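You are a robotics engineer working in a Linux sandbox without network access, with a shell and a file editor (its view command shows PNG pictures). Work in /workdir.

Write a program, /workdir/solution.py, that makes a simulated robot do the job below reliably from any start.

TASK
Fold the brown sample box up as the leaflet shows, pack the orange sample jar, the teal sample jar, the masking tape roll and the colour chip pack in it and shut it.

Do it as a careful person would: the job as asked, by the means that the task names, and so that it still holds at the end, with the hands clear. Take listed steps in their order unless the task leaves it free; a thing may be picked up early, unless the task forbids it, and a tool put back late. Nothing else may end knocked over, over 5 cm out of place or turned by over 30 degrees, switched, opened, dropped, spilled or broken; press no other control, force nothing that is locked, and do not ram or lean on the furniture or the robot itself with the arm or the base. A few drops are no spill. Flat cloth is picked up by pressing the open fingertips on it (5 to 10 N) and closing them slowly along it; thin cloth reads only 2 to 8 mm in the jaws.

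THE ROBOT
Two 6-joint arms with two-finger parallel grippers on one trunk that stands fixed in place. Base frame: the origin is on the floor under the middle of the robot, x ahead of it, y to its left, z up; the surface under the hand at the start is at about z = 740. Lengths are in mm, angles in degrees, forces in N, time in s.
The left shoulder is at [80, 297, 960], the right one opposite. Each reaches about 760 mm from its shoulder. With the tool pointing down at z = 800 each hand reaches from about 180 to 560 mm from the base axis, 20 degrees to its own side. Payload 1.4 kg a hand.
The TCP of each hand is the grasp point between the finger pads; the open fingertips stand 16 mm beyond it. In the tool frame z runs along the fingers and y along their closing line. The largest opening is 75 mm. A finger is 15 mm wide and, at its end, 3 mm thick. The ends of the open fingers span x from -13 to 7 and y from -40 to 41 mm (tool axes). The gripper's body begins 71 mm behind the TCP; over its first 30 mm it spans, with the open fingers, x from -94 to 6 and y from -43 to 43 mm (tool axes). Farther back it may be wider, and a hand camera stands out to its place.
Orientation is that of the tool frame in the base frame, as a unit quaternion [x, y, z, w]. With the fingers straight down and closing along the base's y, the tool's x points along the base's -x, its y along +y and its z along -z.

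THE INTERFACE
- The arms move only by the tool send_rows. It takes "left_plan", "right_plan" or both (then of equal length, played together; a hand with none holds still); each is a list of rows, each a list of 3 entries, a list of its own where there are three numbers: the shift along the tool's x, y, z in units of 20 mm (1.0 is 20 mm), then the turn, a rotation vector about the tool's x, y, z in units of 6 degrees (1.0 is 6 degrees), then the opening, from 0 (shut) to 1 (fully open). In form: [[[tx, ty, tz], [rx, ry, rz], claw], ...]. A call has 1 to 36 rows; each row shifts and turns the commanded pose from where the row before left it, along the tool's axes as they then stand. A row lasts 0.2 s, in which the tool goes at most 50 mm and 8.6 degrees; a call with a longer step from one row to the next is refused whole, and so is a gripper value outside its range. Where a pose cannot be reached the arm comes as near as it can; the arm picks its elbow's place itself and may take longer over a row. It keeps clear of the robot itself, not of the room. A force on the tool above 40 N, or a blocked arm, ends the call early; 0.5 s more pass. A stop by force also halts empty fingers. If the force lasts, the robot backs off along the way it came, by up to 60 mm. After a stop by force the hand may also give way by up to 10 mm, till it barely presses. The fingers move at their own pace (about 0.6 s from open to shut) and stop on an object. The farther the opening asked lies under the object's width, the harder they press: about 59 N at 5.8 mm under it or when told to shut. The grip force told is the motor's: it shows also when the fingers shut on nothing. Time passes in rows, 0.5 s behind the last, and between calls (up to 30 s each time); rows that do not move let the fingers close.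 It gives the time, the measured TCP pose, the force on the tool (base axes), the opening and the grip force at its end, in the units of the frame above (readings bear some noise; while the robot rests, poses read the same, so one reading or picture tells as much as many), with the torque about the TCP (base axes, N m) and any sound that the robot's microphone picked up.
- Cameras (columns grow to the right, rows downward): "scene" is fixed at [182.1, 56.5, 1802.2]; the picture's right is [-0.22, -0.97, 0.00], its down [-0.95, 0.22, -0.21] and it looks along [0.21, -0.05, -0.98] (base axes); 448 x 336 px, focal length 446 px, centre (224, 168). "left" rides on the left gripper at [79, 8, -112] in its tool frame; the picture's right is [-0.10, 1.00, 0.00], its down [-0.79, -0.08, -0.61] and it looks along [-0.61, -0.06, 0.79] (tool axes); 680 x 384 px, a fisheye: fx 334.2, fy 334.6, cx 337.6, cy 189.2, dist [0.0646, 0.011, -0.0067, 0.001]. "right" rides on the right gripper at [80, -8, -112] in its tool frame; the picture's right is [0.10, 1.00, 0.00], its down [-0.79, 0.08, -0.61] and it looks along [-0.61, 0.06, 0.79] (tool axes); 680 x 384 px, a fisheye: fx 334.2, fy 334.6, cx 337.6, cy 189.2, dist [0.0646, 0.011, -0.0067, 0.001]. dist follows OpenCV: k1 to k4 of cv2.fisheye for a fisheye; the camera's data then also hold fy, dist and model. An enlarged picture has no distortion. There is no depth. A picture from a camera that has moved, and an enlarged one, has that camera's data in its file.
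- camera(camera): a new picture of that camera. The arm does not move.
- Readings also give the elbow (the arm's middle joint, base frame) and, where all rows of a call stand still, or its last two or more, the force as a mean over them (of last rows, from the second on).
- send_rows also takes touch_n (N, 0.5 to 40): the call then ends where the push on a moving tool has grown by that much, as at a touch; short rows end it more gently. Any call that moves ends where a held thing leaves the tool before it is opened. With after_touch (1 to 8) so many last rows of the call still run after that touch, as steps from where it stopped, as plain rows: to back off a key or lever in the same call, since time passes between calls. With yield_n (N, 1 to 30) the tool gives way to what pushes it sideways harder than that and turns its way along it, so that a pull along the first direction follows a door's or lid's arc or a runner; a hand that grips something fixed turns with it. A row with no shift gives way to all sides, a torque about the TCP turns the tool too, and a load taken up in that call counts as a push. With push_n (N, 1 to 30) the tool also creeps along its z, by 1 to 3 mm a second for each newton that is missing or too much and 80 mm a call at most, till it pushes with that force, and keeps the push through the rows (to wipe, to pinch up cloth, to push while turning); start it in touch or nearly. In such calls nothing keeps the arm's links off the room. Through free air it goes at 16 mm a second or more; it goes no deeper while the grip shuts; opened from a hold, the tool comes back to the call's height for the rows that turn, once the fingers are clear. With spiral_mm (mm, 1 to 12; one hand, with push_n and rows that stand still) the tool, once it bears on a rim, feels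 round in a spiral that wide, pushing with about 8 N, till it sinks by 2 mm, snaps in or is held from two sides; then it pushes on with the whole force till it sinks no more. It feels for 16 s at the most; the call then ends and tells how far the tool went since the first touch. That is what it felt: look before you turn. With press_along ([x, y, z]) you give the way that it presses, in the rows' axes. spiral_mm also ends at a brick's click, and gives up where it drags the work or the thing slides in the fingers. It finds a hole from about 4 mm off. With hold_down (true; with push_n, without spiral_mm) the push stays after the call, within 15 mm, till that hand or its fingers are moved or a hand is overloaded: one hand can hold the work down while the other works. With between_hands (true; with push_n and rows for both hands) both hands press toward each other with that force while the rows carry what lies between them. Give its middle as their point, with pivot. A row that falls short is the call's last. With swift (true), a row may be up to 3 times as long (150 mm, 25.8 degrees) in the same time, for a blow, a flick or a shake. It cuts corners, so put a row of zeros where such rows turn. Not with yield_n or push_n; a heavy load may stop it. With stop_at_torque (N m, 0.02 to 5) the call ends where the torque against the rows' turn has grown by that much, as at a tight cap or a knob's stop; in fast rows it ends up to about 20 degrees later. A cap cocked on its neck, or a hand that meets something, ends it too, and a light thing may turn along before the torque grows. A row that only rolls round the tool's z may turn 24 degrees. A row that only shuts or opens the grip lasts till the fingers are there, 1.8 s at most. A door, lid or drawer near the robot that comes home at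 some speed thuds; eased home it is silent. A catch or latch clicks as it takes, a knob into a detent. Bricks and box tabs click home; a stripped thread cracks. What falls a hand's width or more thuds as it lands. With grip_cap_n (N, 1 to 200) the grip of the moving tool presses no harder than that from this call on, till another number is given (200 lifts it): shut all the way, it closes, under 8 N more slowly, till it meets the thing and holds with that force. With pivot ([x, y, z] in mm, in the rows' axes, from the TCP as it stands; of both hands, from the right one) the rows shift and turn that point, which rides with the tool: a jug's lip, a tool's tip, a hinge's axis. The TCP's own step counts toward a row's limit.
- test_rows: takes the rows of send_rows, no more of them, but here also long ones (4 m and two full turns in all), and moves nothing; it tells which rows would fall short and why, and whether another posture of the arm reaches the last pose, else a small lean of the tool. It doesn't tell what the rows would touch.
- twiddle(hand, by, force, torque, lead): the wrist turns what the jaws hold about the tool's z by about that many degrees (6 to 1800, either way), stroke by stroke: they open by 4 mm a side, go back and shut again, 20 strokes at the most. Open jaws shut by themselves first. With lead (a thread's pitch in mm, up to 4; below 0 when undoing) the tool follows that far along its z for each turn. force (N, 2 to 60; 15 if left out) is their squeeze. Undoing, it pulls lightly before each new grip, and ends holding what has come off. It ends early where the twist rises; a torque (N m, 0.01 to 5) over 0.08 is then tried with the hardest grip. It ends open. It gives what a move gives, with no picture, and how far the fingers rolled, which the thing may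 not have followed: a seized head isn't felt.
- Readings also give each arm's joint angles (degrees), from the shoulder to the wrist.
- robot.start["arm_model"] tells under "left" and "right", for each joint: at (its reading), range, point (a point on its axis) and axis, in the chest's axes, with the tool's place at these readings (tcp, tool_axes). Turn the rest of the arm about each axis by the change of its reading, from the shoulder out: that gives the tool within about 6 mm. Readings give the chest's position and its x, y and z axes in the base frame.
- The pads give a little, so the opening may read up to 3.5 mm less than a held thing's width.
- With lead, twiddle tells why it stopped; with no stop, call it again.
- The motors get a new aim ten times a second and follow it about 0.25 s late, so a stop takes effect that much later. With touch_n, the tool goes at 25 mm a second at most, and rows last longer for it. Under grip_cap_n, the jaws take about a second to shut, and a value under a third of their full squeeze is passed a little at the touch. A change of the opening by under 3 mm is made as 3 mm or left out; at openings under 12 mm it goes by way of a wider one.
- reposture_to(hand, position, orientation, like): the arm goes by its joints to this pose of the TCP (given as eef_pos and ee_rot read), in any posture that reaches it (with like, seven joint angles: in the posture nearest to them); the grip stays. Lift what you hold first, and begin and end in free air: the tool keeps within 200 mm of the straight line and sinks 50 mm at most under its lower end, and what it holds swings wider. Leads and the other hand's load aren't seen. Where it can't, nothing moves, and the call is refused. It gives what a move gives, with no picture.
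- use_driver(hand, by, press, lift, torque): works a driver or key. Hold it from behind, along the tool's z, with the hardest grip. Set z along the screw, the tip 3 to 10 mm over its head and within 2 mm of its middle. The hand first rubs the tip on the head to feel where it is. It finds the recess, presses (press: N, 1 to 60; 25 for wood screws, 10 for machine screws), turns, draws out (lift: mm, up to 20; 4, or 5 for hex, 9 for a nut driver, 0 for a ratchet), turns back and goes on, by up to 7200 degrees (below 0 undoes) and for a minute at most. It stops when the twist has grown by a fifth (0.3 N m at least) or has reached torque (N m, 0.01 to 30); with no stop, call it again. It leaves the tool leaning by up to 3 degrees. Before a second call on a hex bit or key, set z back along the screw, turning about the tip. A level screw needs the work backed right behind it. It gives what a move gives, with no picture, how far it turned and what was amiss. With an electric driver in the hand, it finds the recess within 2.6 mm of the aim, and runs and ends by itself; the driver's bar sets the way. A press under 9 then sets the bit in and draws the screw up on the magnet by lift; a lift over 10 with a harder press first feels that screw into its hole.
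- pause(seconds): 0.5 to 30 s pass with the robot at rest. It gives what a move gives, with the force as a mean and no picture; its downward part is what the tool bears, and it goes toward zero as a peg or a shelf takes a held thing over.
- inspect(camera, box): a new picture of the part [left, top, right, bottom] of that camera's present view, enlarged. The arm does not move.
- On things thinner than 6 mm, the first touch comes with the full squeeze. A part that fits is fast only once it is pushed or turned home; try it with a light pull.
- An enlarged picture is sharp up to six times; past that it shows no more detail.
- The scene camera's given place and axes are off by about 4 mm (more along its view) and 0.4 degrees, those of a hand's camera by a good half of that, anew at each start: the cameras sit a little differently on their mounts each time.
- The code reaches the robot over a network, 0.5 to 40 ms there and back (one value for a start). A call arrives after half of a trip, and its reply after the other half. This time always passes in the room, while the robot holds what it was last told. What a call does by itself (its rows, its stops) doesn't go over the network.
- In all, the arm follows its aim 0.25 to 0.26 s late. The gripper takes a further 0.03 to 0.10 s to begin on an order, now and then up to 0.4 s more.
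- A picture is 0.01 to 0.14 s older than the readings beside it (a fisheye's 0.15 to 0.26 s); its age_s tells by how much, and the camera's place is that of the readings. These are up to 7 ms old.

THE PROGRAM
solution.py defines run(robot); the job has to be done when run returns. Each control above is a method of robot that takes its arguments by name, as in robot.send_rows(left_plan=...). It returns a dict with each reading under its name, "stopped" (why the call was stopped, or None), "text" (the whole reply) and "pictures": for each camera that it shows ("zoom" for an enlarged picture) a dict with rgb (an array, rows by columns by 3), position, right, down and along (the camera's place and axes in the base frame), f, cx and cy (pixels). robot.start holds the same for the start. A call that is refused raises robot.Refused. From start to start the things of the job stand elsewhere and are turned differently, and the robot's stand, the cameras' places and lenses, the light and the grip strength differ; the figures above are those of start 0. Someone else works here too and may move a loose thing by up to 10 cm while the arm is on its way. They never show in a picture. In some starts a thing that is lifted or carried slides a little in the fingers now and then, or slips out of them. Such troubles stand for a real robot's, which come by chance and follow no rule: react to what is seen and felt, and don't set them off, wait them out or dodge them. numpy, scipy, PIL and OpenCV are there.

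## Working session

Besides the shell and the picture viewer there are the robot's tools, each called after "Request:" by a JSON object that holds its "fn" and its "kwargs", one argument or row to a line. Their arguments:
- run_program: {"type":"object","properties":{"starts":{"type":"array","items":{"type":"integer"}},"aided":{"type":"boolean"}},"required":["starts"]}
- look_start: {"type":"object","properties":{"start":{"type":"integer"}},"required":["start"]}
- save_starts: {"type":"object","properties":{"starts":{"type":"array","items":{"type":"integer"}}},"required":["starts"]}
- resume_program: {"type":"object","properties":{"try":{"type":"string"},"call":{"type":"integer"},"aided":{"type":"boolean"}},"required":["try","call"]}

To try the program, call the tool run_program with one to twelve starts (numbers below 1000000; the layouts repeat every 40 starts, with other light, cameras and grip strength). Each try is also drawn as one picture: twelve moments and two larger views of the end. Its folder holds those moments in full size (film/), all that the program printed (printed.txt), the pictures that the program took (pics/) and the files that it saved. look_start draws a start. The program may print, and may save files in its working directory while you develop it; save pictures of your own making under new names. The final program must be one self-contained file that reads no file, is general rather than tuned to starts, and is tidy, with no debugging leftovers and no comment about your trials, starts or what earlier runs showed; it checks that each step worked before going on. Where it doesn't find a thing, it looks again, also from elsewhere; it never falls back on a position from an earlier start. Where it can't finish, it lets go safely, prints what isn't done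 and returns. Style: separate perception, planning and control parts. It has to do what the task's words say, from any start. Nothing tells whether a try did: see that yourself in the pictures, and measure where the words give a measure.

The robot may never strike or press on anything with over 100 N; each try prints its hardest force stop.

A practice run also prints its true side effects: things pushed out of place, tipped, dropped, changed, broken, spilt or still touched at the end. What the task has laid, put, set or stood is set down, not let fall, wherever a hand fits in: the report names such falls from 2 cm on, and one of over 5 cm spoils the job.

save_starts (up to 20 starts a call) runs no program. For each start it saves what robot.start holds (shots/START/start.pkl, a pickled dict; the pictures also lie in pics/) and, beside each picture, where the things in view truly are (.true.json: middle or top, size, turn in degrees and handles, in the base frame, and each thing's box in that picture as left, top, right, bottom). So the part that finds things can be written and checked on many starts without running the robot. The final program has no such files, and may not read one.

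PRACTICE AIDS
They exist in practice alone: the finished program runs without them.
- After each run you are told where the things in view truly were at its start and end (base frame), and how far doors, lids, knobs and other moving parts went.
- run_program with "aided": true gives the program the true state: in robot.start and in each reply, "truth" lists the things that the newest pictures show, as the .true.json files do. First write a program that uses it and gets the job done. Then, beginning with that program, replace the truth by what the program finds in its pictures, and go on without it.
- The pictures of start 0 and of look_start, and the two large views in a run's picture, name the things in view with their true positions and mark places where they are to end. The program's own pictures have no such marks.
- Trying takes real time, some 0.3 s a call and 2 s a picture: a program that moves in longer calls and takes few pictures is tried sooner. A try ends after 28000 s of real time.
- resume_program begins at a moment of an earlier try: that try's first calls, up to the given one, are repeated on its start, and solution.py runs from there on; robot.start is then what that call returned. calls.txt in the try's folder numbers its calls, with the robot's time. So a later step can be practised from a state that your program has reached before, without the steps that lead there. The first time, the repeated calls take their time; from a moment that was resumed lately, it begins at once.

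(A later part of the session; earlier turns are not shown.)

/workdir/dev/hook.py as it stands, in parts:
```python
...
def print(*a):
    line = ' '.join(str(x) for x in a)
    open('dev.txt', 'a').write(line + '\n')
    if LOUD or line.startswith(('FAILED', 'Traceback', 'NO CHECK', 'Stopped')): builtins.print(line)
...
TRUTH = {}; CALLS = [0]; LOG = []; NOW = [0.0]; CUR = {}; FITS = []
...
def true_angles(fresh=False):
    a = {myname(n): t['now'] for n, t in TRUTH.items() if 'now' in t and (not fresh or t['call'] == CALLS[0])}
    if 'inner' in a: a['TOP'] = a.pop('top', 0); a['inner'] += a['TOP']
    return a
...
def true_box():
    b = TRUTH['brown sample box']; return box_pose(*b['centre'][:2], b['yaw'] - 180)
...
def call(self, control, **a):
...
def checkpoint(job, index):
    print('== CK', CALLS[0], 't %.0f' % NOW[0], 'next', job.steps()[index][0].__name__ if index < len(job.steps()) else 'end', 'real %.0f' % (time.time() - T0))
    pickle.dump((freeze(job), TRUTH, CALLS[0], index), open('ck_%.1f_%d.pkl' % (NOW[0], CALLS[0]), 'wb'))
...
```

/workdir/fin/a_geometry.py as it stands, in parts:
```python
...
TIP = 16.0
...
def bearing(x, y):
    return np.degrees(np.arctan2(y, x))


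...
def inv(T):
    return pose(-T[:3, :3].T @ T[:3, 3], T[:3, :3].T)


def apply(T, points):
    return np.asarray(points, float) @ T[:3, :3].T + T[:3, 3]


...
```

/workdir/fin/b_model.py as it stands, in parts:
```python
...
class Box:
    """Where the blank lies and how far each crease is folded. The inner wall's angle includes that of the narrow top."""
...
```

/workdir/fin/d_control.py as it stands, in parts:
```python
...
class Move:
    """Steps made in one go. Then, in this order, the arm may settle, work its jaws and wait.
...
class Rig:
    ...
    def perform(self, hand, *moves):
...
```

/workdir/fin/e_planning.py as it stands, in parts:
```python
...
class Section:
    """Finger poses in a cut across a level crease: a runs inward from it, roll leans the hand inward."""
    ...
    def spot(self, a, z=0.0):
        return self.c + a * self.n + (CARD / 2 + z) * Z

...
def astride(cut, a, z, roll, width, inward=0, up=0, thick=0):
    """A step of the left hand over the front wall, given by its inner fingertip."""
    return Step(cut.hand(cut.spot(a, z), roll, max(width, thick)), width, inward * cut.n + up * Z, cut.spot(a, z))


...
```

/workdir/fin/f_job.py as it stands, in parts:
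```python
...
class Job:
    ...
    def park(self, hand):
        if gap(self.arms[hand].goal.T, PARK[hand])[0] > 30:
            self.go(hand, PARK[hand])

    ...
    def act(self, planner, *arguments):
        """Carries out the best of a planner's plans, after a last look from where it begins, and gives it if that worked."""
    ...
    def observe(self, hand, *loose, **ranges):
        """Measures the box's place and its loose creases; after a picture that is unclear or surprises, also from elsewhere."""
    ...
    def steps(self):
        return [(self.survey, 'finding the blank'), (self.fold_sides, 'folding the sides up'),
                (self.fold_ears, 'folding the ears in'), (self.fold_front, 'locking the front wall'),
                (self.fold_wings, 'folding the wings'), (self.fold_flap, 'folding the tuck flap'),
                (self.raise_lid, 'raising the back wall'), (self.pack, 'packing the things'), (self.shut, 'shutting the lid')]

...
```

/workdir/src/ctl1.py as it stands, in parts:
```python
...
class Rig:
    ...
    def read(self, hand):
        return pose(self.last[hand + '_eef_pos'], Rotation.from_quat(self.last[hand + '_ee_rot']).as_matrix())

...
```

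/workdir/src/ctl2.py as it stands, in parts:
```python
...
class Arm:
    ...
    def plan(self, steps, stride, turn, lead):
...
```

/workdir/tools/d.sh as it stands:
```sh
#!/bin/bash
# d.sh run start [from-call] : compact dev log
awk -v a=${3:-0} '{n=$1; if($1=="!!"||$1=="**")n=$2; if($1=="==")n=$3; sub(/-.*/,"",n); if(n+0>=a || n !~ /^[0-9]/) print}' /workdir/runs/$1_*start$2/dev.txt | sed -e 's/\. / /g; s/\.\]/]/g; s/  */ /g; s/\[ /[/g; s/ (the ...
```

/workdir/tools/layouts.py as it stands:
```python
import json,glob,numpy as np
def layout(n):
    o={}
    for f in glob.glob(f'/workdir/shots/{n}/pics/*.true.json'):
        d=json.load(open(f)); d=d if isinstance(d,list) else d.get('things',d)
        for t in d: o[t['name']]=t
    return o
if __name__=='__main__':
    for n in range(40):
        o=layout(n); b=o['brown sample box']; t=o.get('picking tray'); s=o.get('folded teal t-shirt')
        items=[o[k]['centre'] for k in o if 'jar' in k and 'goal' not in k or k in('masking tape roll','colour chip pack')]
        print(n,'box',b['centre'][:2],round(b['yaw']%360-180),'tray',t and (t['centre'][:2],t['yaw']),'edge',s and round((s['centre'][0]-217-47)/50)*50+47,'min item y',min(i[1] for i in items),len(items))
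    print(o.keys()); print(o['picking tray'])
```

```bash
cd /workdir; cat dev/hook.py; cat m.sh; ls dev tools
```

```text
# ======================= DEV HOOK (not part of the final program)
import pickle, glob, os, time, traceback
np.set_printoptions(precision=1, suppress=True, linewidth=220)
import builtins
def print(*a):
    line = ' '.join(str(x) for x in a)
    open('dev.txt', 'a').write(line + '\n')
    if LOUD or line.startswith(('FAILED', 'Traceback', 'NO CHECK', 'Stopped')): builtins.print(line)
LOUD = False
TRUTH = {}; CALLS = [0]; LOG = []; NOW = [0.0]; CUR = {}; FITS = []
_NAMES = {'right side': 'near', 'left side': 'far', 'front wall': 'front', 'wall top': 'top', 'inner wall': 'inner', 'back wall': 'back', 'lid': 'lid', 'tuck flap': 'flap'}
def myname(n): return _NAMES.get(n) or n.replace('right', 'near').replace('left', 'far').replace('lid wing', 'wing').replace('lid ', '')
def short(n): return ''.join(w[0] for w in n.split()) if ' ' in n else n
def true_angles(fresh=False):
    a = {myname(n): t['now'] for n, t in TRUTH.items() if 'now' in t and (not fresh or t['call'] == CALLS[0])}
    if 'inner' in a: a['TOP'] = a.pop('top', 0); a['inner'] += a['TOP']
    return a
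def peek(label=''):
    job = CUR['job']; r = job.rig.call('camera', camera='scene')
    print(CALLS[0], 'peek', label, ' '.join('%s %.0f' % (short(n), a) for n, a in true_angles().items() if abs(a) > 2.5 and 'back ear' not in n), np.array(Box(true_box()).place).round())
def true_box():
    b = TRUTH['brown sample box']; return box_pose(*b['centre'][:2], b['yaw'] - 180)
_call = Rig.call
def call(self, control, **a):
    CALLS[0] += 1
    r = _call(self, control, **a)
    NOW[0] = r.get('t', NOW[0])
    for t in r.get('truth', []):
        o = TRUTH.get(t['name'])
        if o and 'shirt' not in t['name'] and 'box' not in t['name'] and control == 'camera' and np.linalg.norm(np.subtract(o['centre'], t['centre'])) > 2.5: print('   **', CALLS[0], t['name'], o['centre'], t['centre'], t.get('tilt'))
    for t in r.get('truth', []): TRUTH[t['name'].replace('brown sample box ', '')] = dict(t, call=CALLS[0])
    if control in ('send_rows', 'reposture_to', 'pause'):
        for line in r['text'].split('\n'):
            if not line.startswith(('t:', 'left_', 'right_', 'chest', 'left joints', 'right joints', 'stops so far', 'force')) and line.strip():
                print('   !!', CALLS[0], line[:170].replace('; the commanded pose is now the measured one', ''))
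    LOG.append(dict(n=CALLS[0], control=control, t=NOW[0], text=r['text'], arms={h: dict(at=x.at, goal=x.goal.T, wrench=x.goal.wrench, width=x.width, aim=x.aim, read=x.read, force=r.get(h + '_ft_force')) for h, x in self.arms.items()}))
    return r
Rig.call = call
def freeze(o):
    if isinstance(o, dict): return {k: freeze(v) for k, v in o.items()}
    if isinstance(o, list): return [freeze(v) for v in o]
    if type(o).__name__ in globals() and hasattr(o, '__dict__') and not isinstance(o, type):
        return ('@', type(o).__name__, id(o), {k: freeze(v) for k, v in o.__dict__.items() if k != 'robot'})
    return o
def thaw(o, robot, seen):
    if isinstance(o, dict): return {k: thaw(v, robot, seen) for k, v in o.items()}
    if isinstance(o, list): return [thaw(v, robot, seen) for v in o]
    if isinstance(o, tuple) and len(o) == 4 and isinstance(o[0], str) and o[0] == '@':
        if o[2] not in seen:
            c = globals()[o[1]]; x = seen[o[2]] = c.__new__(c); x.__dict__.update(thaw(o[3], robot, seen))
            if o[1] == 'Rig': x.robot = robot
        return seen[o[2]]
    return o
def checkpoint(job, index):
    print('== CK', CALLS[0], 't %.0f' % NOW[0], 'next', job.steps()[index][0].__name__ if index < len(job.steps()) else 'end', 'real %.0f' % (time.time() - T0))
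    pickle.dump((freeze(job), TRUTH, CALLS[0], index), open('ck_%.1f_%d.pkl' % (NOW[0], CALLS[0]), 'wb'))
_look = Rig.look
def look(self, hand):
    v = _look(self, hand); CUR['view'] = v; CUR['n'] = CALLS[0]
    return v
Rig.look = look
def remember(kind, args, fit=None):
    v = CUR['view']
    FITS.append(dict(kind=kind, n=CUR['n'], view=freeze(v) if not FITS or FITS[-1]['n'] != CUR['n'] else None, args=freeze(list(args)), fit=freeze(fit), truth=(true_box(), true_angles()) if 'brown sample box' in TRUTH else None))
def errs(box):
    if 'brown sample box' not in TRUTH: return np.array(box.place)
    return np.array(box.place) - Box(true_box()).place
_locate = Sight.locate
def locate(self, box, loose, ranges, earlier=()):
    fit = _locate(self, box, loose, ranges, earlier); tr = true_angles(); remember('locate', (box, list(loose), dict(ranges)), fit)
    print(CALLS[0], ' see' + '+' * len(earlier), '%.2f' % fit.share(), '' if fit.firm else 'WEAK', np.array(fit.box.place).round(), 'err', errs(fit.box).round(),
          ' '.join('%s %.0f/%.0f' % (short(n), fit.box.angles[n], tr.get(n, np.nan)) + '?' * int(fit.spread(n) > 3 or fit.share(n) < 0.5) for n in loose))
    return fit
Sight.locate = locate
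_flat = Sight.locate_flat
def flat(self, box, wide):
    fit = _flat(self, box, wide); remember('flat', (box, wide), fit)
    E = inv(box.B) @ fit.box.B
    if fit.share() < 0.7 or VERBOSE: print(CALLS[0], ' flat' + 'W' * wide, '%.2f' % fit.share(), 'miss', E[:3, 3], rotvec(E[:3, :3]), 'sd', np.sqrt(np.diag(fit.covariance))[:6])
    return fit
Sight.locate_flat = flat
_refine = Sight.refine
def refine(self, box, loose=(), spread=LEVEL, **k):
    fit = _refine(self, box, loose, spread, **k)
    if spread is MEASURED:
        remember('align', (box,), fit); E = inv(box.B) @ fit.box.B
        CUR['align'] = 'al %.2f/%d %s' % (fit.share(), len(fit.found), np.r_[E[:3, 3], rotvec(E[:3, :3])[2]])
        if fit.share() <= 0.55: print(CALLS[0], CUR['align'])
    return fit
Sight.refine = refine
_cal = Job.calibrate
def cal(self, hand, *a):
    r = _cal(self, hand, *a); c = self.arms[hand].calibration
    print(CALLS[0], 'cal', hand, len(c.samples), c.numbers, 'err', errs(self.box)); return r
Job.calibrate = cal
_act = Job.act
def act(self, planner, *a):
    n = CALLS[0]; r = _act(self, planner, *a); p = CUR['plan']
    print('%d-%d' % (n, CALLS[0]), planner.__name__[5:], *[np.array(Box(x).place).round() if isinstance(x, np.ndarray) and x.shape == (4, 4) else x for x in a if not hasattr(x, '__dict__') and not isinstance(x, list)], 'room %.0f cost %.0f' % (p.room(self.arms[p.hand].calibration.offset), p.cost + 2 * p.shortfall), CUR.get('align'), '' if r else 'STOPPED')
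    return r
Job.act = act
_notice = Job.notice
_seek = seek_thing
def seek_thing(view, thing, box, middle, reach):
    m, T = _seek(view, thing, box, middle, reach); t = TRUTH.get(thing.name)
    remember('thing', (thing, box, middle, reach), (m, T))
    print(CALLS[0], ' thing', thing.name[:6], '%.2f' % m, T[:2, 3].round(), t and T[:2, 3] - t['centre'][:2], t and t.get('tilt'), 'uv', apply(inv(box.B), T[:3, 3])[:2].round())
    return m, T
_carry_out = Job.carry_out
def carry_out(self, plan):
    r = _carry_out(self, plan)
    if plan.things: print(CALLS[0], ' did', plan.hand, 'rating %.0f' % self.rating(plan), 'tilt %.0f' % np.degrees(np.arccos(-plan.poses[0][2, 2])), 'w', self.arms[plan.hand].width)
    return r
Job.carry_out = carry_out
_watch = Job.watch_flap
def watch(self, a):
    r = _watch(self, a); t = Box(true_box(), {k: x for k, x in true_angles().items() if k in HINGES}) if 'brown sample box' in TRUTH else self.box
    print('     tip', self.box.flap_tip()[1:], 'true', t.flap_tip()[1:], 'L', apply(inv(self.box.B) @ self.arms['left'].at, TIP * Z))
    return r
Job.watch_flap = watch
_fail = Failure.__init__
def fail(self, text):
    _fail(self, text)
    if type(self) is not Stopped: print(CALLS[0], 'RAISED', text)
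Failure.__init__ = fail
_best = Job.best
def best(self, plans):
    CUR['plan'] = _best(self, plans); return CUR['plan']
Job.best = best
_table = Table.__init__
def table(self, views):
    pickle.dump(freeze(views), open('table.pkl', 'wb'))
    _table(self, views); t = TRUTH.get('picking tray')
    print('table edge', self.edge, 'right', self.right, 'tray', self.tray.mean(0), np.linalg.norm(self.tray[1:3] - self.tray[:2], axis=1), t and t['centre'])
Table.__init__ = table
VERBOSE = False; STOP = None; T0 = time.time(); EXTRA = None
def run(robot):
    first = 0
    if robot.start['t'] > 1:
        files = [f for f in glob.glob('/workdir/runs/*/ck_%.1f_*.pkl' % robot.start['t'])]
        for f in sorted(files, key=os.path.getmtime)[::-1]:
            o, t, n, first = pickle.load(open(f, 'rb')); job = thaw(o, robot, {})
            if np.linalg.norm(job.arms['right'].read[:3, 3] - robot.start['right_eef_pos']) + np.linalg.norm(job.arms['left'].read[:3, 3] - robot.start['left_eef_pos']) < 3: break
        else: print('NO CHECKPOINT', robot.start['t'], files); return
        TRUTH.update(t); CALLS[0] = n
        if not hasattr(job.arms['left'].calibration, 'browns'):
            d = pickle.load(open(os.path.dirname(f) + '/browns.pkl', 'rb')); first = min(first, 3); job.scene.brown = None
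            for h, a in job.arms.items(): a.calibration.browns = [d[h]]; a.view.brown = None
    else:
        job = Job(robot)
        for t in robot.start.get('truth', []): TRUTH[t['name'].replace('brown sample box ', '')] = dict(t, call=0)
    CUR['job'] = job
    try:
        if EXTRA: return EXTRA(job)
        for index, (step, name) in list(enumerate(job.steps()))[first:]:
            if step.__name__ == STOP: break
            job.attempt(step); job.rig.call('pause', seconds=0.5); checkpoint(job, index + 1)
    except Failure as e: print('FAILED in', step.__name__ if not EXTRA else 'extra', e)
    except Exception: print(traceback.format_exc()[-1200:])
    finally:
        try:
            if not EXTRA and STOP is None: job.let_go()
        finally:
            pickle.dump(LOG, open('log.pkl', 'wb')); pickle.dump(FITS, open('fits.pkl', 'wb'))
#!/bin/bash
# m.sh [final] | m.sh 'python statements appended after the hook' [files]
cd /workdir
if [ "$1" = final ]; then cat fin/*.py > solution.py; else s="$1"; shift; (cat fin/*.py dev/hook.py "$@"; echo "$s") > solution.py; fi
python3 -m py_compile solution.py
dev:
hook.py
x.py

tools:
body.py
body2.py
cal1.py
cal2.py
cal3.py
cat.py
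clear.py
d.sh
dev.py
ed.py
f.py
feas.py
feas2.py
kp.py
kp2.py
kp3.py
layouts.py
reach.py
rect.py
sheet.py
t1.py
t10.py
t2.py
t3.py
t4.py
t5.py
t6.py
t7.py
t8.py
t9.py
tk.py
tops.py
v.py
```

```bash
cd /workdir; W=200 tools/d.sh 067 2 350 | head -40; echo; W=200 tools/d.sh 068 2 350 | head -40; cat tmp/p3.py; cat dev/x.py | head -30; sed -n 1,60p tools/f.py
```

```text
table edge 300.0 right -535.0 tray [468.8 207.7] [201.1 176.8] [473.0, 209.0, 747.0]
355 see 0.91 [411 -170 18] err [-4.9 -4.4 0.4] front 51/51(0.5) inner 18/20(1.2) nfe 85/86(0.9) ffe 83/86(0.6) sh 0.82
== CK 356 t 750 next lock_front real 917
 !! 372 row 1 (left): heldleft
356-377 roll_over room 11 cost 0 al 0.60/109 [3.4 5.7 1.3 0.1] 
FAILED in lock_front the box could not be made out
 !! 380 left REACH: row 4 (row 4: the arm would meet the other arm; short by 10.0 mm and 0.0 degrees)
 !! 383 left REACH: row 1 (row 1: the arm would meet the other arm; short by 25.0 mm and 1.0 degrees)
 !! 386 left REACH: row 1 (row 1: the arm would meet the other arm; short by 25.0 mm and 1.0 degrees)

 !! 367 row 4 (left): heldleft
 !! 374 row 1 (left): heldleft
356-379 roll_over room 11 cost 0 al 0.87/108 [2.4 3.5 0.9 0.3] 
379-396 lock room 30 cost 0 al 0.90/85 [-2.8 1.7 -1.3 -0.3] 
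404 see 0.87 [410 -164 18] err [-6 6 0] front 88/52 top 60/46? inner 23/66? nfe 90/86? ffe 90/86?
407 see+ 0.94 [409 -170 18] err [-7 -0 0] front 58/52 top 45/46? inner 60/66? nfe 90/86? ffe 90/86?
410 see++ 0.93 [416 -171 18] err [-0 -1 -0] front 51/52 top 20/46? inner 90/66? nfe 90/86? ffe 90/86?
410-416 pin room 34 cost 0 al 0.76/190 [-3.8 -1.1 1.8 -0 ] 
416 RAISED the box could not be made out
423 see 0.90 [414 -177 18] err [-3 -4 0] front 54/52 top 45/46? inner 100/66? back 0/0 lid -1/-0 flap 1/0 far 92/88 fw -1/0 ffe 92/86? fbe 87/86 near 84/86 nw 1/0 nfe 96/86 nbe 87/87
423-429 pin room 34 cost 0 al 0.81/187 [-1.3 1.9 2.1 -0.1] 
429 RAISED the box could not be made out
FAILED in fold_front the box could not be made out
exec(open('/workdir/tools/f.py').read())
F=fits('068',2); L=logs('068',2)
for a,b in ((359,379),(382,396)):
    f=[f for f in F if f['n']<=a+1 and f['kind']=='align'][-1]; box=f['fit'].box; print({k:round(v) for k,v in f['truth'][1].items() if abs(v)>3},np.array(box.place)-Box(f['truth'][0]).place, box.B[2,3])
    cut=Section(box,'front',0,1)
    for n in range(a+1,b+1):
        r=L[n]; x=r['arms']['left']; o=''
        if x['force'] is None or r['control']!='send_rows': continue
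        for T in (x['at'],x['goal']):
            inner=np.sign(T[:3,1]@cut.n); t=apply(T,[0,inner*x['width']/2,16])-cut.spot(0)
            o+=' a%5.1f z%5.1f k%5.1f r%5.1f yaw%4.1f|'%(t@cut.n,t[2],t@cut.k,bearing(-T[2,2],-T[:3,2]@cut.n),np.degrees(np.arcsin(T[:3,1]@cut.k)))
        Fo=np.array(x['force']); g=re.search(r'left_finger_force: ([\d.]+)',r['text'])[1]
        print(n,o,'w%5.1f g%5s'%(x['width'],g),'F n%3.0f k%3.0f z%3.0f'%(Fo@cut.n,Fo@cut.k,Fo[2]),'STOP'*('stopped in' in r['text']))
def EXTRA(job):
    rig=job.rig; arm=job.arms['right']
    def shot(tag):
        v=rig.look('right'); fit=_refine(Sight(v),job.box,(),[8,8,5,1,1,2],radii=(20,12,8,5,3,2)); remember('x',(job.box,),fit)
        E=inv(job.box.B)@fit.box.B; tip=apply(arm.at,[0,0,16]); D=fit.box.B@inv(job.box.B)
        print(CALLS[0],tag,'%.2f'%fit.share(),'tip',apply(D,tip)-tip,'rot',rotvec(E[:3,:3]),'at',tip,'q',joints('right',arm.at).round())
    for name in ('near','far'):
        for cam in (1,-1):
            for h in (22,100):
                cut=Section(job.box,name,0,cam); T=cut.stand(9,-2.8,75,h)
                if arm.room(T)<0: continue
                job.go('right',T); shot('%s %d %d'%(name,cam,h)); rig.call('pause',seconds=1); shot('   later')
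import pickle,sys,glob,json,time
for _f in sorted(glob.glob('/workdir/fin/*.py')): exec(open(_f).read())
np.set_printoptions(precision=1,suppress=True,linewidth=200)
_s=open('/workdir/tools/v.py').read(); exec(_s[_s.index('def load'):])
_s=open('/workdir/tools/layouts.py').read(); exec(_s[:_s.index('if __name__')])
_h=open('/workdir/dev/hook.py').read(); exec(_h[_h.index('def freeze'):_h.index('def checkpoint')])
def rdir(run,start): return glob.glob(f'/workdir/runs/{run}_*{start}')[0] if start is not None else glob.glob(f'/workdir/runs/{run}_*')[0]
def logs(run,start=None): return {r['n']:r for r in pickle.load(open(rdir(run,start)+'/log.pkl','rb'))}
def fits(run,start=None):
    out=[]; view=None
    for f in pickle.load(open(rdir(run,start)+'/fits.pkl','rb')):
        view=thaw(f['view'],None,{}) or view
        out.append(dict(f,view=view,args=thaw(f['args'],None,{}),fit=thaw(f['fit'],None,{})))
    return out
def ckjob(run,start=None,i=-1):
    f=sorted(glob.glob(rdir(run,start)+'/ck_*.pkl'),key=lambda f:float(f.split('ck_')[1].split('_')[0]))[i]
    return thaw(pickle.load(open(f,'rb'))[0],None,{})
def trace(run,start,a,b,name,hand='right',along=0):
    L=logs(run,start); box=[f for f in fits(run,start) if f['n']<=a][-1]['fit'].box; box=box.changed(box_pose(*box.place))
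    cut=Section(box,name,along,1)
    for n in range(a+1,b+1):
        r=L[n]; x=r['arms'][hand]; o=''
        if x['force'] is None: continue
        for T in (x['at'],x['goal']):
            inner=np.sign(T[:3,1]@cut.n); t=apply(T,[0,inner*x['width']/2,16])-cut.spot(0)
            o+=' a%6.1f z%6.1f k%5.1f roll%6.1f yaw%5.1f |'%(t@cut.n,t[2],t@cut.k,bearing(-T[2,2],-T[:3,2]@cut.n),np.degrees(np.arcsin(T[:3,1]@cut.k)))
        F=np.array(x['force']); g=re.search(hand+r'_finger_force: ([\d.]+)',r['text'])[1]
        print(n,r['control'][:5],o,'w%5.1f g%5s'%(x['width'],g),'F n%4.0f k%4.0f z%4.0f'%(F@cut.n,F@cut.k,F[2]),'STOP'*('stopped in' in r['text']))
```

```bash
cd /workdir; cat > dev/x.py <<'EOF'
def st(job, cut, tag=''):
    arm = job.arms['left']; T = arm.at; inner = np.sign(T[:3,1]@cut.n); t = apply(T,[0,inner*arm.width/2,16])-cut.spot(0)
    r = [x for x in LOG if x['control'] in ('send_rows','pause')][-1]; F = np.array(r['arms']['left']['force']); g = re.search(r'left_finger_force: ([\d.]+)', r['text'])[1]
    job.rig.call('camera', camera='scene'); a = true_angles(); b = np.array(Box(true_box()).place)
    print(CALLS[0], tag, 'a%.1f z%.1f r%.1f w%.1f g%s F n%.0f k%.0f z%.0f |' % (t@cut.n, t[2], bearing(-T[2,2],-T[:3,2]@cut.n), arm.width, g, F@cut.n, F@cut.k, F[2]),
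          'front %.1f top %.1f in %.1f sides %.1f %.1f ears %.1f %.1f' % (a['front'], a['TOP'], a['inner']-a['TOP'], a['near'], a['far'], a['near front ear'], a['far front ear']), b, TRUTH['brown sample box']['centre'][2])
def EXTRA(job):
    job.park('right'); job.observe('left'); job.park('left'); job.act(plan_pin)
    def co(plan):
        job.cutbox = plan.box; cut = Section(plan.box, 'front', 0, -1, 25); print('pitch', np.degrees(np.arcsin(plan.steps[3].T[:3,2]@cut.k)))
        for i, m in enumerate(plan.moves[:-2]):
            job.rig.perform('left', m)
            if i > 1: st(job, cut, str(i))
            if i in (2, 7): job.rig.call('pause', seconds=0.5); checkpoint(job, 3)
        return plan
    job.carry_out = co
    import types
    global freeze
    _fr = freeze
    def freeze(o):
        return None if isinstance(o, types.FunctionType) else _fr(o)
    job.act(plan_roll_over)
    job.rig.call('pause', seconds=0.5); checkpoint(job, 3)
    cut = Section(job.cutbox, 'front', 0, -1, 25)
    job.rig.perform('left', Move(astride(cut, 8.5, 21, 0, 10), jaws=0, grip=10)); st(job, cut, 'sq')
    for f in (8, 14, 20, 26):
        job.rig.perform('left', Move(astride(cut, 8.5, 20, 0, 0, 0, -f, 10), lead=0)); st(job, cut, 'push%d' % f)
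    job.rig.perform('left', Move(astride(cut, 8.5, 20, 0, 0, 0, 0, 10), lead=0)); st(job, cut, 'unload')
EOF
./m.sh "STOP='none'" dev/x.py
```

```text
(no output)
```

Request:
{"fn": "resume_program", "kwargs": {
  "try": "067_start2",
  "call": 356,
  "aided": true
}}

```text
start 2: the program ran to its end; ended at 815 s after 53 calls; force stops 0; side effects: sample box is still touched; sample box front is still touched; sample box inner is still touched; picture: runs/070_start2/film.png
truly, at the start (base frame, mm): brown sample box middle [454.0, -108.0, 741.0], turned 174.0 degrees; orange sample jar middle [427.0, 251.0, 759.0], turned -94.0 degrees; brown sample box inside top [453.0, -110.0, 743.0], turned 174.0 degrees; teal sample jar middle [422.0, 175.0, 759.0], turned -94.0 degrees; masking tape roll middle [517.0, 242.0, 753.0], turned 176.0 degrees; colour chip pack middle [512.0, 167.0, 753.0], turned -94.0 degrees; brown sample box right side middle [336.0, -95.0, 741.0], turned to 0.0 degrees (shut 90.0, open 0.0); brown sample box right front ear middle [348.0, 16.0, 741.0], turned to -0.0 degrees (shut 90.0, open 0.0); brown sample box right back ear middle [324.0, -207.0, 741.0], turned to 0.0 degrees (shut 90.0, open 0.0); picking tray middle [473.0, 209.0, 747.0], turned -94.0 degrees; brown sample box front wall middle [466.0, 5.0, 741.0], turned to -0.0 degrees (shut 90.0, open 0.0); brown sample box wall top middle [469.0, 34.0, 741.0], turned to -0.0 degrees (shut 90.0, open 0.0); brown sample box inner wall middle [472.0, 64.0, 741.0], turned to -0.0 degrees (shut 90.0, open 0.0); brown sample box back wall middle [442.0, -221.0, 741.0], turned to -0.0 degrees (shut 90.0, open 0.0); brown sample box right lid wing middle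 [323.0, -320.0, 741.0], turned to 0.0 degrees (shut 90.0, open 0.0); folded teal t-shirt middle [514.0, 478.0, 792.0], turned -90.0 degrees
truly, at the end (base frame, mm): brown sample box middle [415.0, -167.0, 741.0], turned -162.0 degrees; orange sample jar middle [427.0, 251.0, 759.0], turned -94.0 degrees; brown sample box inside top [416.0, -169.0, 743.0], turned -162.0 degrees; teal sample jar middle [422.0, 175.0, 759.0], turned -94.0 degrees; masking tape roll middle [517.0, 242.0, 753.0], turned 176.0 degrees; colour chip pack middle [512.0, 167.0, 753.0], turned -94.0 degrees; brown sample box front wall middle [388.0, -85.0, 768.0], turned to 89.9 degrees (shut 90.0, open 0.0); brown sample box inner wall middle [390.0, -91.0, 770.0], turned to 108.1 degrees (shut 90.0, open 0.0); brown sample box wall top middle [389.0, -88.0, 796.0], turned to 72.1 degrees (shut 90.0, open 0.0); brown sample box right front ear middle [330.0, -107.0, 769.0], turned to 89.6 degrees (shut 90.0, open 0.0); brown sample box right back ear middle [382.0, -267.0, 769.0], turned to 87.0 degrees (shut 90.0, open 0.0); brown sample box back wall middle [451.0, -275.0, 741.0], turned to 0.0 degrees (shut 90.0, open 0.0); brown sample box left back ear middle [502.0, -228.0, 769.0], turned to 86.6 degrees (shut 90.0, open 0.0); brown sample box right side middle [328.0, -196.0, 768.0], turned to 88.4 degrees (shut 90.0, open 0.0); brown sample box left side middle [503.0, -138.0, 768.0], turned to 88.4 degrees (shut 90.0, open 0.0); brown sample box lid middle [484.0, -377.0, 741.0], turned to -0.0 degrees (shut 90.0, open 0.0)
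truly, parts that move: brown sample box right side turns from 90 (shut) to 0 (open) degrees: 0 at the start, 0 to 89.8 on the way, 88.4 at the end; brown sample box right front ear turns from 90 (shut) to 0 (open) degrees: -0 at the start, -0 to 93.9 on the way, 89.6 at the end; brown sample box right back ear turns from 90 (shut) to 0 (open) degrees: 0 at the start, 0 to 87 on the way, 87 at the end; brown sample box front wall turns from 90 (shut) to 0 (open) degrees: -0 at the start, -0 to 90.7 on the way, 89.9 at the end; brown sample box wall top turns from 90 (shut) to 0 (open) degrees: -0 at the start, -0 to 94.8 on the way, 72.1 at the end; brown sample box inner wall turns from 90 (shut) to 0 (open) degrees: -0 at the start, -0 to 108.4 on the way, 108.1 at the end; brown sample box back wall turns from 90 (shut) to 0 (open) degrees: -0 at the start, -0 to -0 on the way, 0 at the end; brown sample box right lid wing turns from 90 (shut) to 0 (open) degrees: 0 at the start, 0 to 0.4 on the way, 0.4 at the end
```

```bash
cd /workdir; cat runs/070_start2/dev.txt
```

```text
360  see 0.93  [ 410. -170.   19.] err [-6. -3.  1.] 
362-369 pin room 35 cost 0 al 0.87/184 [ 2.2 -1.7 -0.6 -0.4] 
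pitch 20.00000000000001
377 2 a11.5 z74.5 r-47.3 w39.8 g0.1 F n-7 k-1 z4 | front 90.5 top 9.6 in 30.4 sides 84.7 87.0 ears 90.5 90.1 [ 416. -167.   18.] 741.0
== CK 378 t 796 next fold_front real 57
380 3 a21.1 z59.5 r-37.9 w34.2 g0.6 F n-7 k-1 z8 | front 90.7 top 46.6 in 38.4 sides 84.6 86.8 ears 93.9 96.4 [ 416. -167.   18.] 741.0
382 4 a16.5 z19.3 r-19.2 w27.7 g1.9 F n-0 k1 z4 | front 88.9 top 94.1 in 66.7 sides 89.6 89.6 ears 89.7 89.7 [ 416. -167.   18.] 741.0
384 5 a22.5 z2.6 r-7.6 w27.7 g2.1 F n-2 k-0 z3 | front 88.9 top 94.7 in 65.9 sides 89.7 89.7 ears 89.5 89.5 [ 416. -167.   18.] 741.0
386 6 a22.9 z0.8 r-2.1 w27.4 g1.4 F n-5 k-2 z3 | front 88.9 top 94.8 in 65.4 sides 89.7 89.7 ears 89.5 89.5 [ 416. -167.   18.] 741.0
388 7 a22.3 z0.7 r0.7 w27.4 g1.6 F n-5 k-2 z5 | front 88.9 top 94.8 in 65.1 sides 89.7 89.8 ears 89.5 89.5 [ 416. -167.   18.] 741.0
== CK 389 t 802 next fold_front real 68
391 8 a17.8 z2.0 r0.2 w21.3 g11.7 F n8 k2 z3 | front 88.8 top 81.9 in 84.6 sides 88.7 88.9 ears 89.5 89.5 [ 416. -167.   18.] 741.0
393 9 a9.4 z2.8 r0.4 w12.3 g6.6 F n8 k0 z1 | front 89.7 top 69.8 in 106.6 sides 88.3 88.4 ears 89.6 89.6 [ 416. -167.   18.] 741.0
369-393 roll_over room 12 cost 2 al 0.93/105 [ 0.2  1.7 -0.9  0.1] 
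== CK 394 t 805 next fold_front real 74
   !! 395 stopped in row 2 (left hand): the held thing left the tool
399 sq a7.0 z5.2 r0.5 w8.7 g31.0 F n6 k2 z0 | front 90.0 top 71.8 in 108.3 sides 88.4 88.4 ears 89.6 89.6 [ 415. -167.   18.] 742.0
401 push8 a6.4 z3.0 r0.4 w8.7 g31.6 F n4 k2 z3 | front 89.9 top 71.8 in 108.4 sides 88.4 88.4 ears 89.6 89.6 [ 415. -167.   18.] 741.0
403 push14 a5.4 z1.3 r0.5 w8.7 g30.9 F n5 k1 z9 | front 89.9 top 71.8 in 108.4 sides 88.4 88.4 ears 89.6 89.6 [ 415. -167.   18.] 741.0
405 push20 a5.0 z-0.3 r0.5 w8.7 g31.5 F n5 k1 z15 | front 89.9 top 71.8 in 108.4 sides 88.4 88.4 ears 89.6 89.6 [ 415. -167.   18.] 741.0
407 push26 a4.5 z-1.8 r0.7 w8.7 g30.4 F n1 k-0 z19 | front 89.9 top 72.0 in 108.2 sides 88.4 88.4 ears 89.6 89.6 [ 415. -167.   18.] 741.0
409 unload a6.6 z4.5 r0.2 w8.7 g30.9 F n-2 k-2 z-0 | front 89.9 top 72.1 in 108.1 sides 88.4 88.4 ears 89.6 89.6 [ 415. -167.   18.] 741.0
```

```bash
cd /workdir; python3 - <<'EOF'
s=open('dev/x.py').read()
s=s[:s.index('def EXTRA')]
open('dev/st.py','w').write(s)
EOF
cat > dev/x.py <<'EOF'
def EXTRA(job):
    job.__dict__.pop('carry_out', None)
    cut = Section(job.cutbox, 'front', 0, -1, 20); P = lambda tag, *m: (job.rig.perform('left', *m), st(job, cut, tag))
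    P('3', Move(astride(cut, 14, 64, -36, 34, 9, -12), stride=8, turn=4))
    P('4', Move(astride(cut, 19, 56, -20, 27, 5, -15), stride=8, turn=4))
    P('5', Move(astride(cut, 22, 30, -8, 27, 2, -3), astride(cut, 23, 30, 0, 27, 0, -1), stride=8, turn=4))
    job.rig.call('pause', seconds=0.5); checkpoint(job, 3)
    P('6', Move(astride(cut, 16, 30, 0, 18, 0, -1), stride=8, turn=4))
    P('7', Move(astride(cut, 8.5, 30, 0, 9.5, 0, -1), stride=8, turn=4, wait=1))
    for f in (6, 11, 16, 21, 26):
        P('push%d' % f, Move(astride(cut, 8.5, 28, 0, 9.5, 0, -f), lead=0))
    P('unload', Move(astride(cut, 8.5, 20, 0, 9.5, 0, 0), lead=0))
EOF
./m.sh "STOP='none'" dev/st.py dev/x.py
```

```text
(no output)
```

Request:
{"fn": "resume_program", "kwargs": {
  "try": "070_start2",
  "call": 378,
  "aided": true
}}

```text
start 2: the program ran to its end; ended at 819 s after 32 calls; force stops 0; side effects: sample box is still touched; sample box front is still touched; sample box inner is still touched; picture: runs/071_start2/film.png
truly, at the start (base frame, mm): brown sample box middle [454.0, -108.0, 741.0], turned 174.0 degrees; orange sample jar middle [427.0, 251.0, 759.0], turned -94.0 degrees; brown sample box inside top [453.0, -110.0, 743.0], turned 174.0 degrees; teal sample jar middle [422.0, 175.0, 759.0], turned -94.0 degrees; masking tape roll middle [517.0, 242.0, 753.0], turned 176.0 degrees; colour chip pack middle [512.0, 167.0, 753.0], turned -94.0 degrees; brown sample box right side middle [336.0, -95.0, 741.0], turned to 0.0 degrees (shut 90.0, open 0.0); brown sample box right front ear middle [348.0, 16.0, 741.0], turned to -0.0 degrees (shut 90.0, open 0.0); brown sample box right back ear middle [324.0, -207.0, 741.0], turned to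 0.0 degrees (shut 90.0, open 0.0); picking tray middle [473.0, 209.0, 747.0], turned -94.0 degrees; brown sample box front wall middle [466.0, 5.0, 741.0], turned to -0.0 degrees (shut 90.0, open 0.0); brown sample box wall top middle [469.0, 34.0, 741.0], turned to -0.0 degrees (shut 90.0, open 0.0); brown sample box inner wall middle [472.0, 64.0, 741.0], turned to -0.0 degrees (shut 90.0, open 0.0); brown sample box back wall middle [442.0, -221.0, 741.0], turned to -0.0 degrees (shut 90.0, open 0.0); brown sample box right lid wing middle [323.0, -320.0, 741.0], turned to 0.0 degrees (shut 90.0, open 0.0); folded teal t-shirt middle [514.0, 478.0, 792.0], turned -90.0 degrees
truly, at the end (base frame, mm): brown sample box middle [415.0, -167.0, 741.0], turned -162.0 degrees; orange sample jar middle [427.0, 251.0, 759.0], turned -94.0 degrees; brown sample box inside top [416.0, -169.0, 743.0], turned -162.0 degrees; teal sample jar middle [422.0, 175.0, 759.0], turned -94.0 degrees; masking tape roll middle [517.0, 242.0, 753.0], turned 176.0 degrees; colour chip pack middle [512.0, 167.0, 753.0], turned -94.0 degrees; brown sample box front wall middle [388.0, -85.0, 768.0], turned to 89.9 degrees (shut 90.0, open 0.0); brown sample box inner wall middle [390.0, -91.0, 771.0], turned to 109.5 degrees (shut 90.0, open 0.0); brown sample box wall top middle [390.0, -88.0, 796.0], turned to 70.6 degrees (shut 90.0, open 0.0); brown sample box right back ear middle [382.0, -267.0, 769.0], turned to 87.0 degrees (shut 90.0, open 0.0); brown sample box right front ear middle [330.0, -107.0, 769.0], turned to 89.6 degrees (shut 90.0, open 0.0); brown sample box back wall middle [451.0, -275.0, 741.0], turned to 0.0 degrees (shut 90.0, open 0.0); brown sample box left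 front ear middle [449.0, -68.0, 769.0], turned to 89.6 degrees (shut 90.0, open 0.0); brown sample box right side middle [328.0, -196.0, 768.0], turned to 88.4 degrees (shut 90.0, open 0.0); brown sample box left side middle [503.0, -138.0, 768.0], turned to 88.4 degrees (shut 90.0, open 0.0); brown sample box lid middle [484.0, -377.0, 741.0], turned to -0.0 degrees (shut 90.0, open 0.0)
truly, parts that move: brown sample box right side turns from 90 (shut) to 0 (open) degrees: 0 at the start, 0 to 88.4 on the way, 88.4 at the end; brown sample box right front ear turns from 90 (shut) to 0 (open) degrees: -0 at the start, -0 to 94 on the way, 89.6 at the end; brown sample box right back ear turns from 90 (shut) to 0 (open) degrees: 0 at the start, 0 to 87 on the way, 87 at the end; brown sample box front wall turns from 90 (shut) to 0 (open) degrees: -0 at the start, -0 to 90.7 on the way, 89.9 at the end; brown sample box wall top turns from 90 (shut) to 0 (open) degrees: -0 at the start, -0 to 77.3 on the way, 70.6 at the end; brown sample box inner wall turns from 90 (shut) to 0 (open) degrees: -0 at the start, -0 to 109.5 on the way, 109.5 at the end; brown sample box back wall turns from 90 (shut) to 0 (open) degrees: -0 at the start, -0 to -0 on the way, 0 at the end; brown sample box right lid wing turns from 90 (shut) to 0 (open) degrees: 0 at the start, 0 to 0.4 on the way, 0.4 at the end
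```

```bash
cd /workdir; cat runs/071_start2/dev.txt
```

```text
380 3 a21.1 z59.7 r-38.0 w34.2 g0.5 F n-7 k-0 z7 | front 90.7 top 46.5 in 38.1 sides 84.6 86.8 ears 94.0 96.5 [ 416. -167.   18.] 741.0
   !! 381 stopped in row 5 (left hand): the held thing left the tool
384 4 a22.2 z32.6 r-20.1 w26.9 g2.0 F n1 k1 z6 | front 87.7 top 70.9 in 73.2 sides 87.4 87.4 ears 89.4 89.4 [ 416. -167.   18.] 741.0
386 5 a25.1 z24.5 r-0.7 w27.2 g3.0 F n-7 k-2 z0 | front 88.8 top 73.3 in 77.8 sides 87.8 87.8 ears 90.3 90.3 [ 416. -167.   18.] 741.0
== CK 387 t 803 next fold_front real 49
   !! 388 stopped in row 1 (left hand): the held thing left the tool
391 6 a14.8 z25.5 r0.3 w17.6 g2.6 F n6 k2 z-0 | front 88.9 top 77.3 in 88.3 sides 88.3 88.4 ears 89.7 89.5 [ 416. -167.   18.] 741.0
   !! 392 stopped in row 1 (left hand): the held thing left the tool
396 7 a7.3 z26.1 r0.6 w9.8 g4.3 F n6 k1 z-0 | front 89.9 top 69.3 in 109.3 sides 88.3 88.3 ears 89.9 89.6 [ 416. -167.   18.] 741.0
398 push6 a7.8 z22.7 r0.3 w10.4 g6.9 F n6 k1 z6 | front 89.9 top 69.3 in 109.3 sides 88.3 88.3 ears 89.9 89.6 [ 416. -167.   18.] 741.0
400 push11 a6.9 z20.9 r0.3 w10.1 g3.8 F n2 k0 z7 | front 89.9 top 69.3 in 109.3 sides 88.3 88.3 ears 89.9 89.6 [ 416. -167.   18.] 741.0
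402 push16 a6.1 z12.1 r0.3 w10.4 g6.0 F n1 k-0 z10 | front 89.9 top 69.3 in 109.3 sides 88.3 88.3 ears 89.9 89.6 [ 416. -167.   18.] 741.0
   !! 403 stopped in row 1 (left hand): the held thing left the tool
406 push21 a5.3 z-1.2 r0.6 w9.5 g2.4 F n-2 k-1 z13 | front 89.9 top 70.6 in 109.4 sides 88.4 88.4 ears 89.6 89.6 [ 415. -167.   18.] 741.0
408 push26 a5.1 z-2.6 r0.6 w9.5 g2.7 F n1 k1 z17 | front 89.9 top 70.6 in 109.4 sides 88.4 88.4 ears 89.6 89.6 [ 415. -167.   18.] 741.0
410 unload a6.5 z3.4 r0.3 w9.5 g1.7 F n-2 k-0 z-3 | front 89.9 top 70.6 in 109.5 sides 88.4 88.4 ears 89.6 89.6 [ 415. -167.   18.] 741.0
```

```bash
cd /workdir; cat > dev/x.py <<'EOF'
def EXTRA(job):
    job.__dict__.pop('carry_out', None)
    cut = Section(job.cutbox, 'front', 0, -1, 20); P = lambda tag, *m: (job.rig.perform('left', *m), st(job, cut, tag))
    for w, out in ((9.5, 15), (8, 0), (8, 10)):
        print('---', w, out)
        P('6', Move(astride(cut, 14, 34, 0, 16, 0, 0), stride=8, turn=4))
        P('7', Move(astride(cut, 8.5, 34, 0, w, 0, -1, 9.8), stride=8, turn=4, wait=1))
        for f in (3, 10, 15, 20, 25, 30):
            P('push%d' % f, Move(astride(cut, 8.5, 32, 0, w, -out, -f, 9.8), lead=0))
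            if job.rig.clicks or apply(inv(job.cutbox.B) @ job.arms['left'].at, TIP * Z)[2] < 10: break
        P('unload', Move(astride(cut, 8.5, 20, 0, w, 0, 0, 9.8), lead=0))
        if job.rig.clicks: break
EOF
./m.sh "STOP='none'" dev/st.py dev/x.py
```

```text
(no output)
```

Request:
{"fn": "resume_program", "kwargs": {
  "try": "071_start2",
  "call": 387,
  "aided": true
}}

```text
start 2: the program ran to its end; ended at 836 s after 51 calls; force stops 1, the hardest at 48 N; side effects: sample box is still touched; sample box front is still touched; sample box inner is still touched; picture: runs/072_start2/film.png
truly, at the start (base frame, mm): brown sample box middle [454.0, -108.0, 741.0], turned 174.0 degrees; orange sample jar middle [427.0, 251.0, 759.0], turned -94.0 degrees; brown sample box inside top [453.0, -110.0, 743.0], turned 174.0 degrees; teal sample jar middle [422.0, 175.0, 759.0], turned -94.0 degrees; masking tape roll middle [517.0, 242.0, 753.0], turned 176.0 degrees; colour chip pack middle [512.0, 167.0, 753.0], turned -94.0 degrees; brown sample box right side middle [336.0, -95.0, 741.0], turned to 0.0 degrees (shut 90.0, open 0.0); brown sample box right front ear middle [348.0, 16.0, 741.0], turned to -0.0 degrees (shut 90.0, open 0.0); brown sample box right back ear middle [324.0, -207.0, 741.0], turned to 0.0 degrees (shut 90.0, open 0.0); picking tray middle [473.0, 209.0, 747.0], turned -94.0 degrees; brown sample box front wall middle [466.0, 5.0, 741.0], turned to -0.0 degrees (shut 90.0, open 0.0); brown sample box wall top middle [469.0, 34.0, 741.0], turned to -0.0 degrees (shut 90.0, open 0.0); brown sample box inner wall middle [472.0, 64.0, 741.0], turned to -0.0 degrees (shut 90.0, open 0.0); brown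 sample box back wall middle [442.0, -221.0, 741.0], turned to -0.0 degrees (shut 90.0, open 0.0); brown sample box right lid wing middle [323.0, -320.0, 741.0], turned to 0.0 degrees (shut 90.0, open 0.0); folded teal t-shirt middle [514.0, 478.0, 792.0], turned -90.0 degrees
truly, at the end (base frame, mm): brown sample box middle [413.0, -163.0, 741.0], turned -162.0 degrees; orange sample jar middle [427.0, 251.0, 759.0], turned -94.0 degrees; brown sample box inside top [414.0, -164.0, 743.0], turned -162.0 degrees; teal sample jar middle [422.0, 175.0, 759.0], turned -94.0 degrees; masking tape roll middle [517.0, 242.0, 753.0], turned 176.0 degrees; colour chip pack middle [512.0, 167.0, 753.0], turned -94.0 degrees; brown sample box front wall middle [386.0, -80.0, 768.0], turned to 90.1 degrees (shut 90.0, open 0.0); brown sample box inner wall middle [388.0, -87.0, 771.0], turned to 109.3 degrees (shut 90.0, open 0.0); brown sample box wall top middle [387.0, -84.0, 796.0], turned to 70.7 degrees (shut 90.0, open 0.0); brown sample box right back ear middle [380.0, -263.0, 769.0], turned to 86.8 degrees (shut 90.0, open 0.0); brown sample box right front ear middle [327.0, -103.0, 769.0], turned to 89.7 degrees (shut 90.0, open 0.0); brown sample box back wall middle [449.0, -270.0, 742.0], turned to 0.1 degrees (shut 90.0, open 0.0); brown sample box right side middle [326.0, -192.0, 768.0], turned to 88.4 degrees (shut 90.0, open 0.0); brown sample box left side middle [501.0, -134.0, 768.0], turned to 88.4 degrees (shut 90.0, open 0.0); brown sample box lid middle [483.0, -373.0, 742.0], turned to -0.1 degrees (shut 90.0, open 0.0); brown sample box right lid wing middle [382.0, -410.0, 742.0], turned to 0.4 degrees (shut 90.0, open 0.0)
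truly, parts that move: brown sample box right side turns from 90 (shut) to 0 (open) degrees: 0 at the start, 0 to 88.4 on the way, 88.4 at the end; brown sample box right front ear turns from 90 (shut) to 0 (open) degrees: -0 at the start, -0 to 94 on the way, 89.7 at the end; brown sample box right back ear turns from 90 (shut) to 0 (open) degrees: 0 at the start, 0 to 87 on the way, 86.8 at the end; brown sample box front wall turns from 90 (shut) to 0 (open) degrees: -0 at the start, -0 to 90.7 on the way, 90.1 at the end; brown sample box wall top turns from 90 (shut) to 0 (open) degrees: -0 at the start, -0 to 77.6 on the way, 70.7 at the end; brown sample box inner wall turns from 90 (shut) to 0 (open) degrees: -0 at the start, -0 to 112.3 on the way, 109.3 at the end; brown sample box back wall turns from 90 (shut) to 0 (open) degrees: -0 at the start, -0 to 1.1 on the way, 0.1 at the end; brown sample box right lid wing turns from 90 (shut) to 0 (open) degrees: 0 at the start, 0 to 0.4 on the way, 0.4 at the end
FAILED in extra the left arm was stopped: stopped in row 1 (left hand): the force on the tool passed its limit at 48 N (the readings are from after the stop); the commanded pose is now the measured one
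```

```bash
cd /workdir; cat runs/072_start2/dev.txt
```

```text
--- 9.5 15
389 6 a13.5 z26.1 r0.4 w16.5 g2.8 F n9 k2 z-0 | front 88.9 top 77.6 in 90.2 sides 88.4 88.4 ears 89.6 89.5 [ 416. -167.   18.] 741.0
   !! 390 stopped in row 1 (left hand): the held thing left the tool
394 7 a7.1 z26.2 r0.4 w9.8 g3.9 F n2 k-0 z-1 | front 89.9 top 69.2 in 109.7 sides 88.3 88.3 ears 89.9 89.6 [ 415. -167.   18.] 741.0
   !! 395 stopped in row 4 (left hand): the held thing left the tool
398 push3 a1.7 z18.1 r1.1 w9.8 g4.4 F n12 k-0 z4 | front 90.0 top 69.7 in 110.3 sides 88.3 88.3 ears 89.6 89.6 [ 415. -167.   18.] 741.0
400 push10 a1.6 z12.5 r1.0 w10.1 g5.5 F n10 k-2 z6 | front 90.0 top 69.9 in 110.1 sides 88.3 88.3 ears 89.6 89.6 [ 415. -167.   18.] 741.0
402 push15 a-3.1 z-1.1 r1.8 w9.8 g4.6 F n9 k-0 z8 | front 89.9 top 71.7 in 108.4 sides 88.4 88.4 ears 89.6 89.6 [ 414. -163.   18.] 741.0
404 unload a2.4 z6.6 r1.0 w9.8 g3.3 F n-6 k-2 z-4 | front 89.9 top 71.3 in 108.8 sides 88.4 88.4 ears 89.6 89.6 [ 414. -163.   18.] 742.0
--- 8 0
406 6 a9.5 z25.8 r1.3 w16.2 g2.4 F n-4 k0 z-5 | front 89.2 top 64.8 in 104.4 sides 88.0 88.4 ears 89.5 89.6 [ 414. -163.   18.] 742.0
409 7 a3.2 z26.4 r1.2 w9.2 g7.9 F n6 k1 z-1 | front 90.4 top 69.6 in 110.4 sides 88.3 88.3 ears 90.0 90.0 [ 414. -163.   18.] 741.0
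411 push3 a3.0 z25.3 r1.2 w9.2 g7.6 F n6 k3 z3 | front 90.4 top 69.6 in 110.4 sides 88.3 88.3 ears 89.9 89.9 [ 414. -163.   18.] 741.0
413 push10 a2.5 z23.6 r1.2 w9.2 g7.6 F n4 k2 z7 | front 90.3 top 69.6 in 110.4 sides 88.3 88.3 ears 89.8 89.8 [ 414. -163.   18.] 741.0
415 push15 a2.3 z21.0 r1.3 w9.5 g10.1 F n2 k1 z12 | front 90.3 top 69.6 in 110.4 sides 88.3 88.3 ears 89.9 89.9 [ 414. -163.   18.] 741.0
417 push20 a0.7 z8.6 r1.2 w9.5 g9.3 F n2 k1 z12 | front 90.2 top 70.8 in 109.3 sides 88.4 88.4 ears 89.8 89.8 [ 414. -163.   18.] 741.0
419 push25 a0.1 z-1.6 r1.4 w9.2 g7.7 F n1 k-1 z14 | front 90.3 top 71.1 in 109.0 sides 88.4 88.4 ears 89.8 89.8 [ 414. -163.   18.] 741.0
421 unload a2.2 z6.5 r1.3 w9.2 g8.4 F n-7 k-2 z-4 | front 89.9 top 71.0 in 109.1 sides 88.4 88.4 ears 89.6 89.6 [ 414. -163.   18.] 743.0
--- 8 10
423 6 a6.8 z19.9 r1.5 w14.3 g2.9 F n-1 k-2 z-3 | front 89.6 top 66.6 in 107.6 sides 88.2 88.3 ears 89.5 89.6 [ 414. -163.   18.] 741.0
426 7 a3.1 z21.5 r1.5 w9.0 g16.2 F n9 k1 z-0 | front 90.4 top 67.7 in 112.3 sides 88.3 88.3 ears 89.9 89.9 [ 414. -163.   18.] 741.0
428 push3 a-1.3 z19.0 r2.2 w9.0 g17.2 F n9 k-1 z3 | front 90.2 top 67.7 in 112.3 sides 88.2 88.3 ears 89.8 89.8 [ 414. -163.   18.] 741.0
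430 push10 a-1.7 z17.3 r1.8 w9.0 g16.7 F n7 k-1 z9 | front 90.1 top 67.8 in 112.2 sides 88.2 88.3 ears 89.7 89.7 [ 414. -163.   18.] 741.0
432 push15 a-2.3 z15.7 r1.8 w9.0 g16.9 F n8 k-2 z14 | front 90.1 top 67.8 in 112.1 sides 88.2 88.3 ears 89.7 89.7 [ 414. -163.   18.] 741.0
434 push20 a-4.1 z13.4 r2.1 w9.0 g16.5 F n8 k-2 z18 | front 90.1 top 68.1 in 111.9 sides 88.2 88.3 ears 89.7 89.7 [ 414. -163.   18.] 741.0
436 push25 a-4.2 z10.8 r2.4 w9.2 g18.6 F n6 k-2 z20 | front 90.1 top 68.8 in 111.2 sides 88.3 88.3 ears 89.7 89.7 [ 414. -163.   18.] 741.0
   !! 437 stopped in row 1 (left hand): the force on the tool passed its limit at 48 N (the readings are from after the stop)
FAILED in extra the left arm was stopped: stopped in row 1 (left hand): the force on the tool passed its limit at 48 N (the readings are from after the stop); the commanded pose is now the measured one
```

```bash
cd /workdir; cat > dev/x.py <<'EOF'
def EXTRA(job):
    job.__dict__.pop('carry_out', None)
    cut = Section(job.cutbox, 'front', 0, -1, 20); P = lambda tag, *m: (job.rig.perform('left', *m), st(job, cut, tag))
    M = lambda *a, **k: Move(astride(cut, *a), stride=8, turn=4, **k)
    P('3', M(14, 64, -36, 34, 9, -12))
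    P('4', M(18, 54, -28, 25, 5, -12))
    P('5', M(20, 42, -26, 25, 4, -14))
    P('6', M(21, 30, -26, 25, 4, -18, lead=0))
    P('7', M(21, 28, -26, 25, 4, -23, lead=0))
    P('8', M(21, 28, -26, 25, 4, -28, lead=0))
    P('wait', M(21, 28, -26, 25, 4, -28, lead=0, wait=5))
    P('9', M(21, 26, -20, 25, 2, -6))
    P('10', M(22, 18, 0, 25, 0, -2))
    job.rig.call('pause', seconds=0.5); checkpoint(job, 3)
    P('11', M(14, 18, 0, 16, 0, -2))
    P('12', M(8.5, 18, 0, 9.3, 0, -2, 9.8, wait=1))
    for f in (8, 14, 20):
        P('push%d' % f, M(8.5, 16, 0, 9.3, 0, -f, 9.8, lead=0))
        if job.rig.clicks: break
    P('unload', M(8.5, 16, 0, 9.3, 0, 0, 9.8, lead=0))
    P('open', M(15, 20, 0, 26, 0, 0, lead=0))
    P('up', M(17, 75, 0, 26))
    job.rig.call('pause', seconds=0.5); checkpoint(job, 3)
EOF
./m.sh "STOP='none'" dev/st.py dev/x.py
```

```text
(no output)
```

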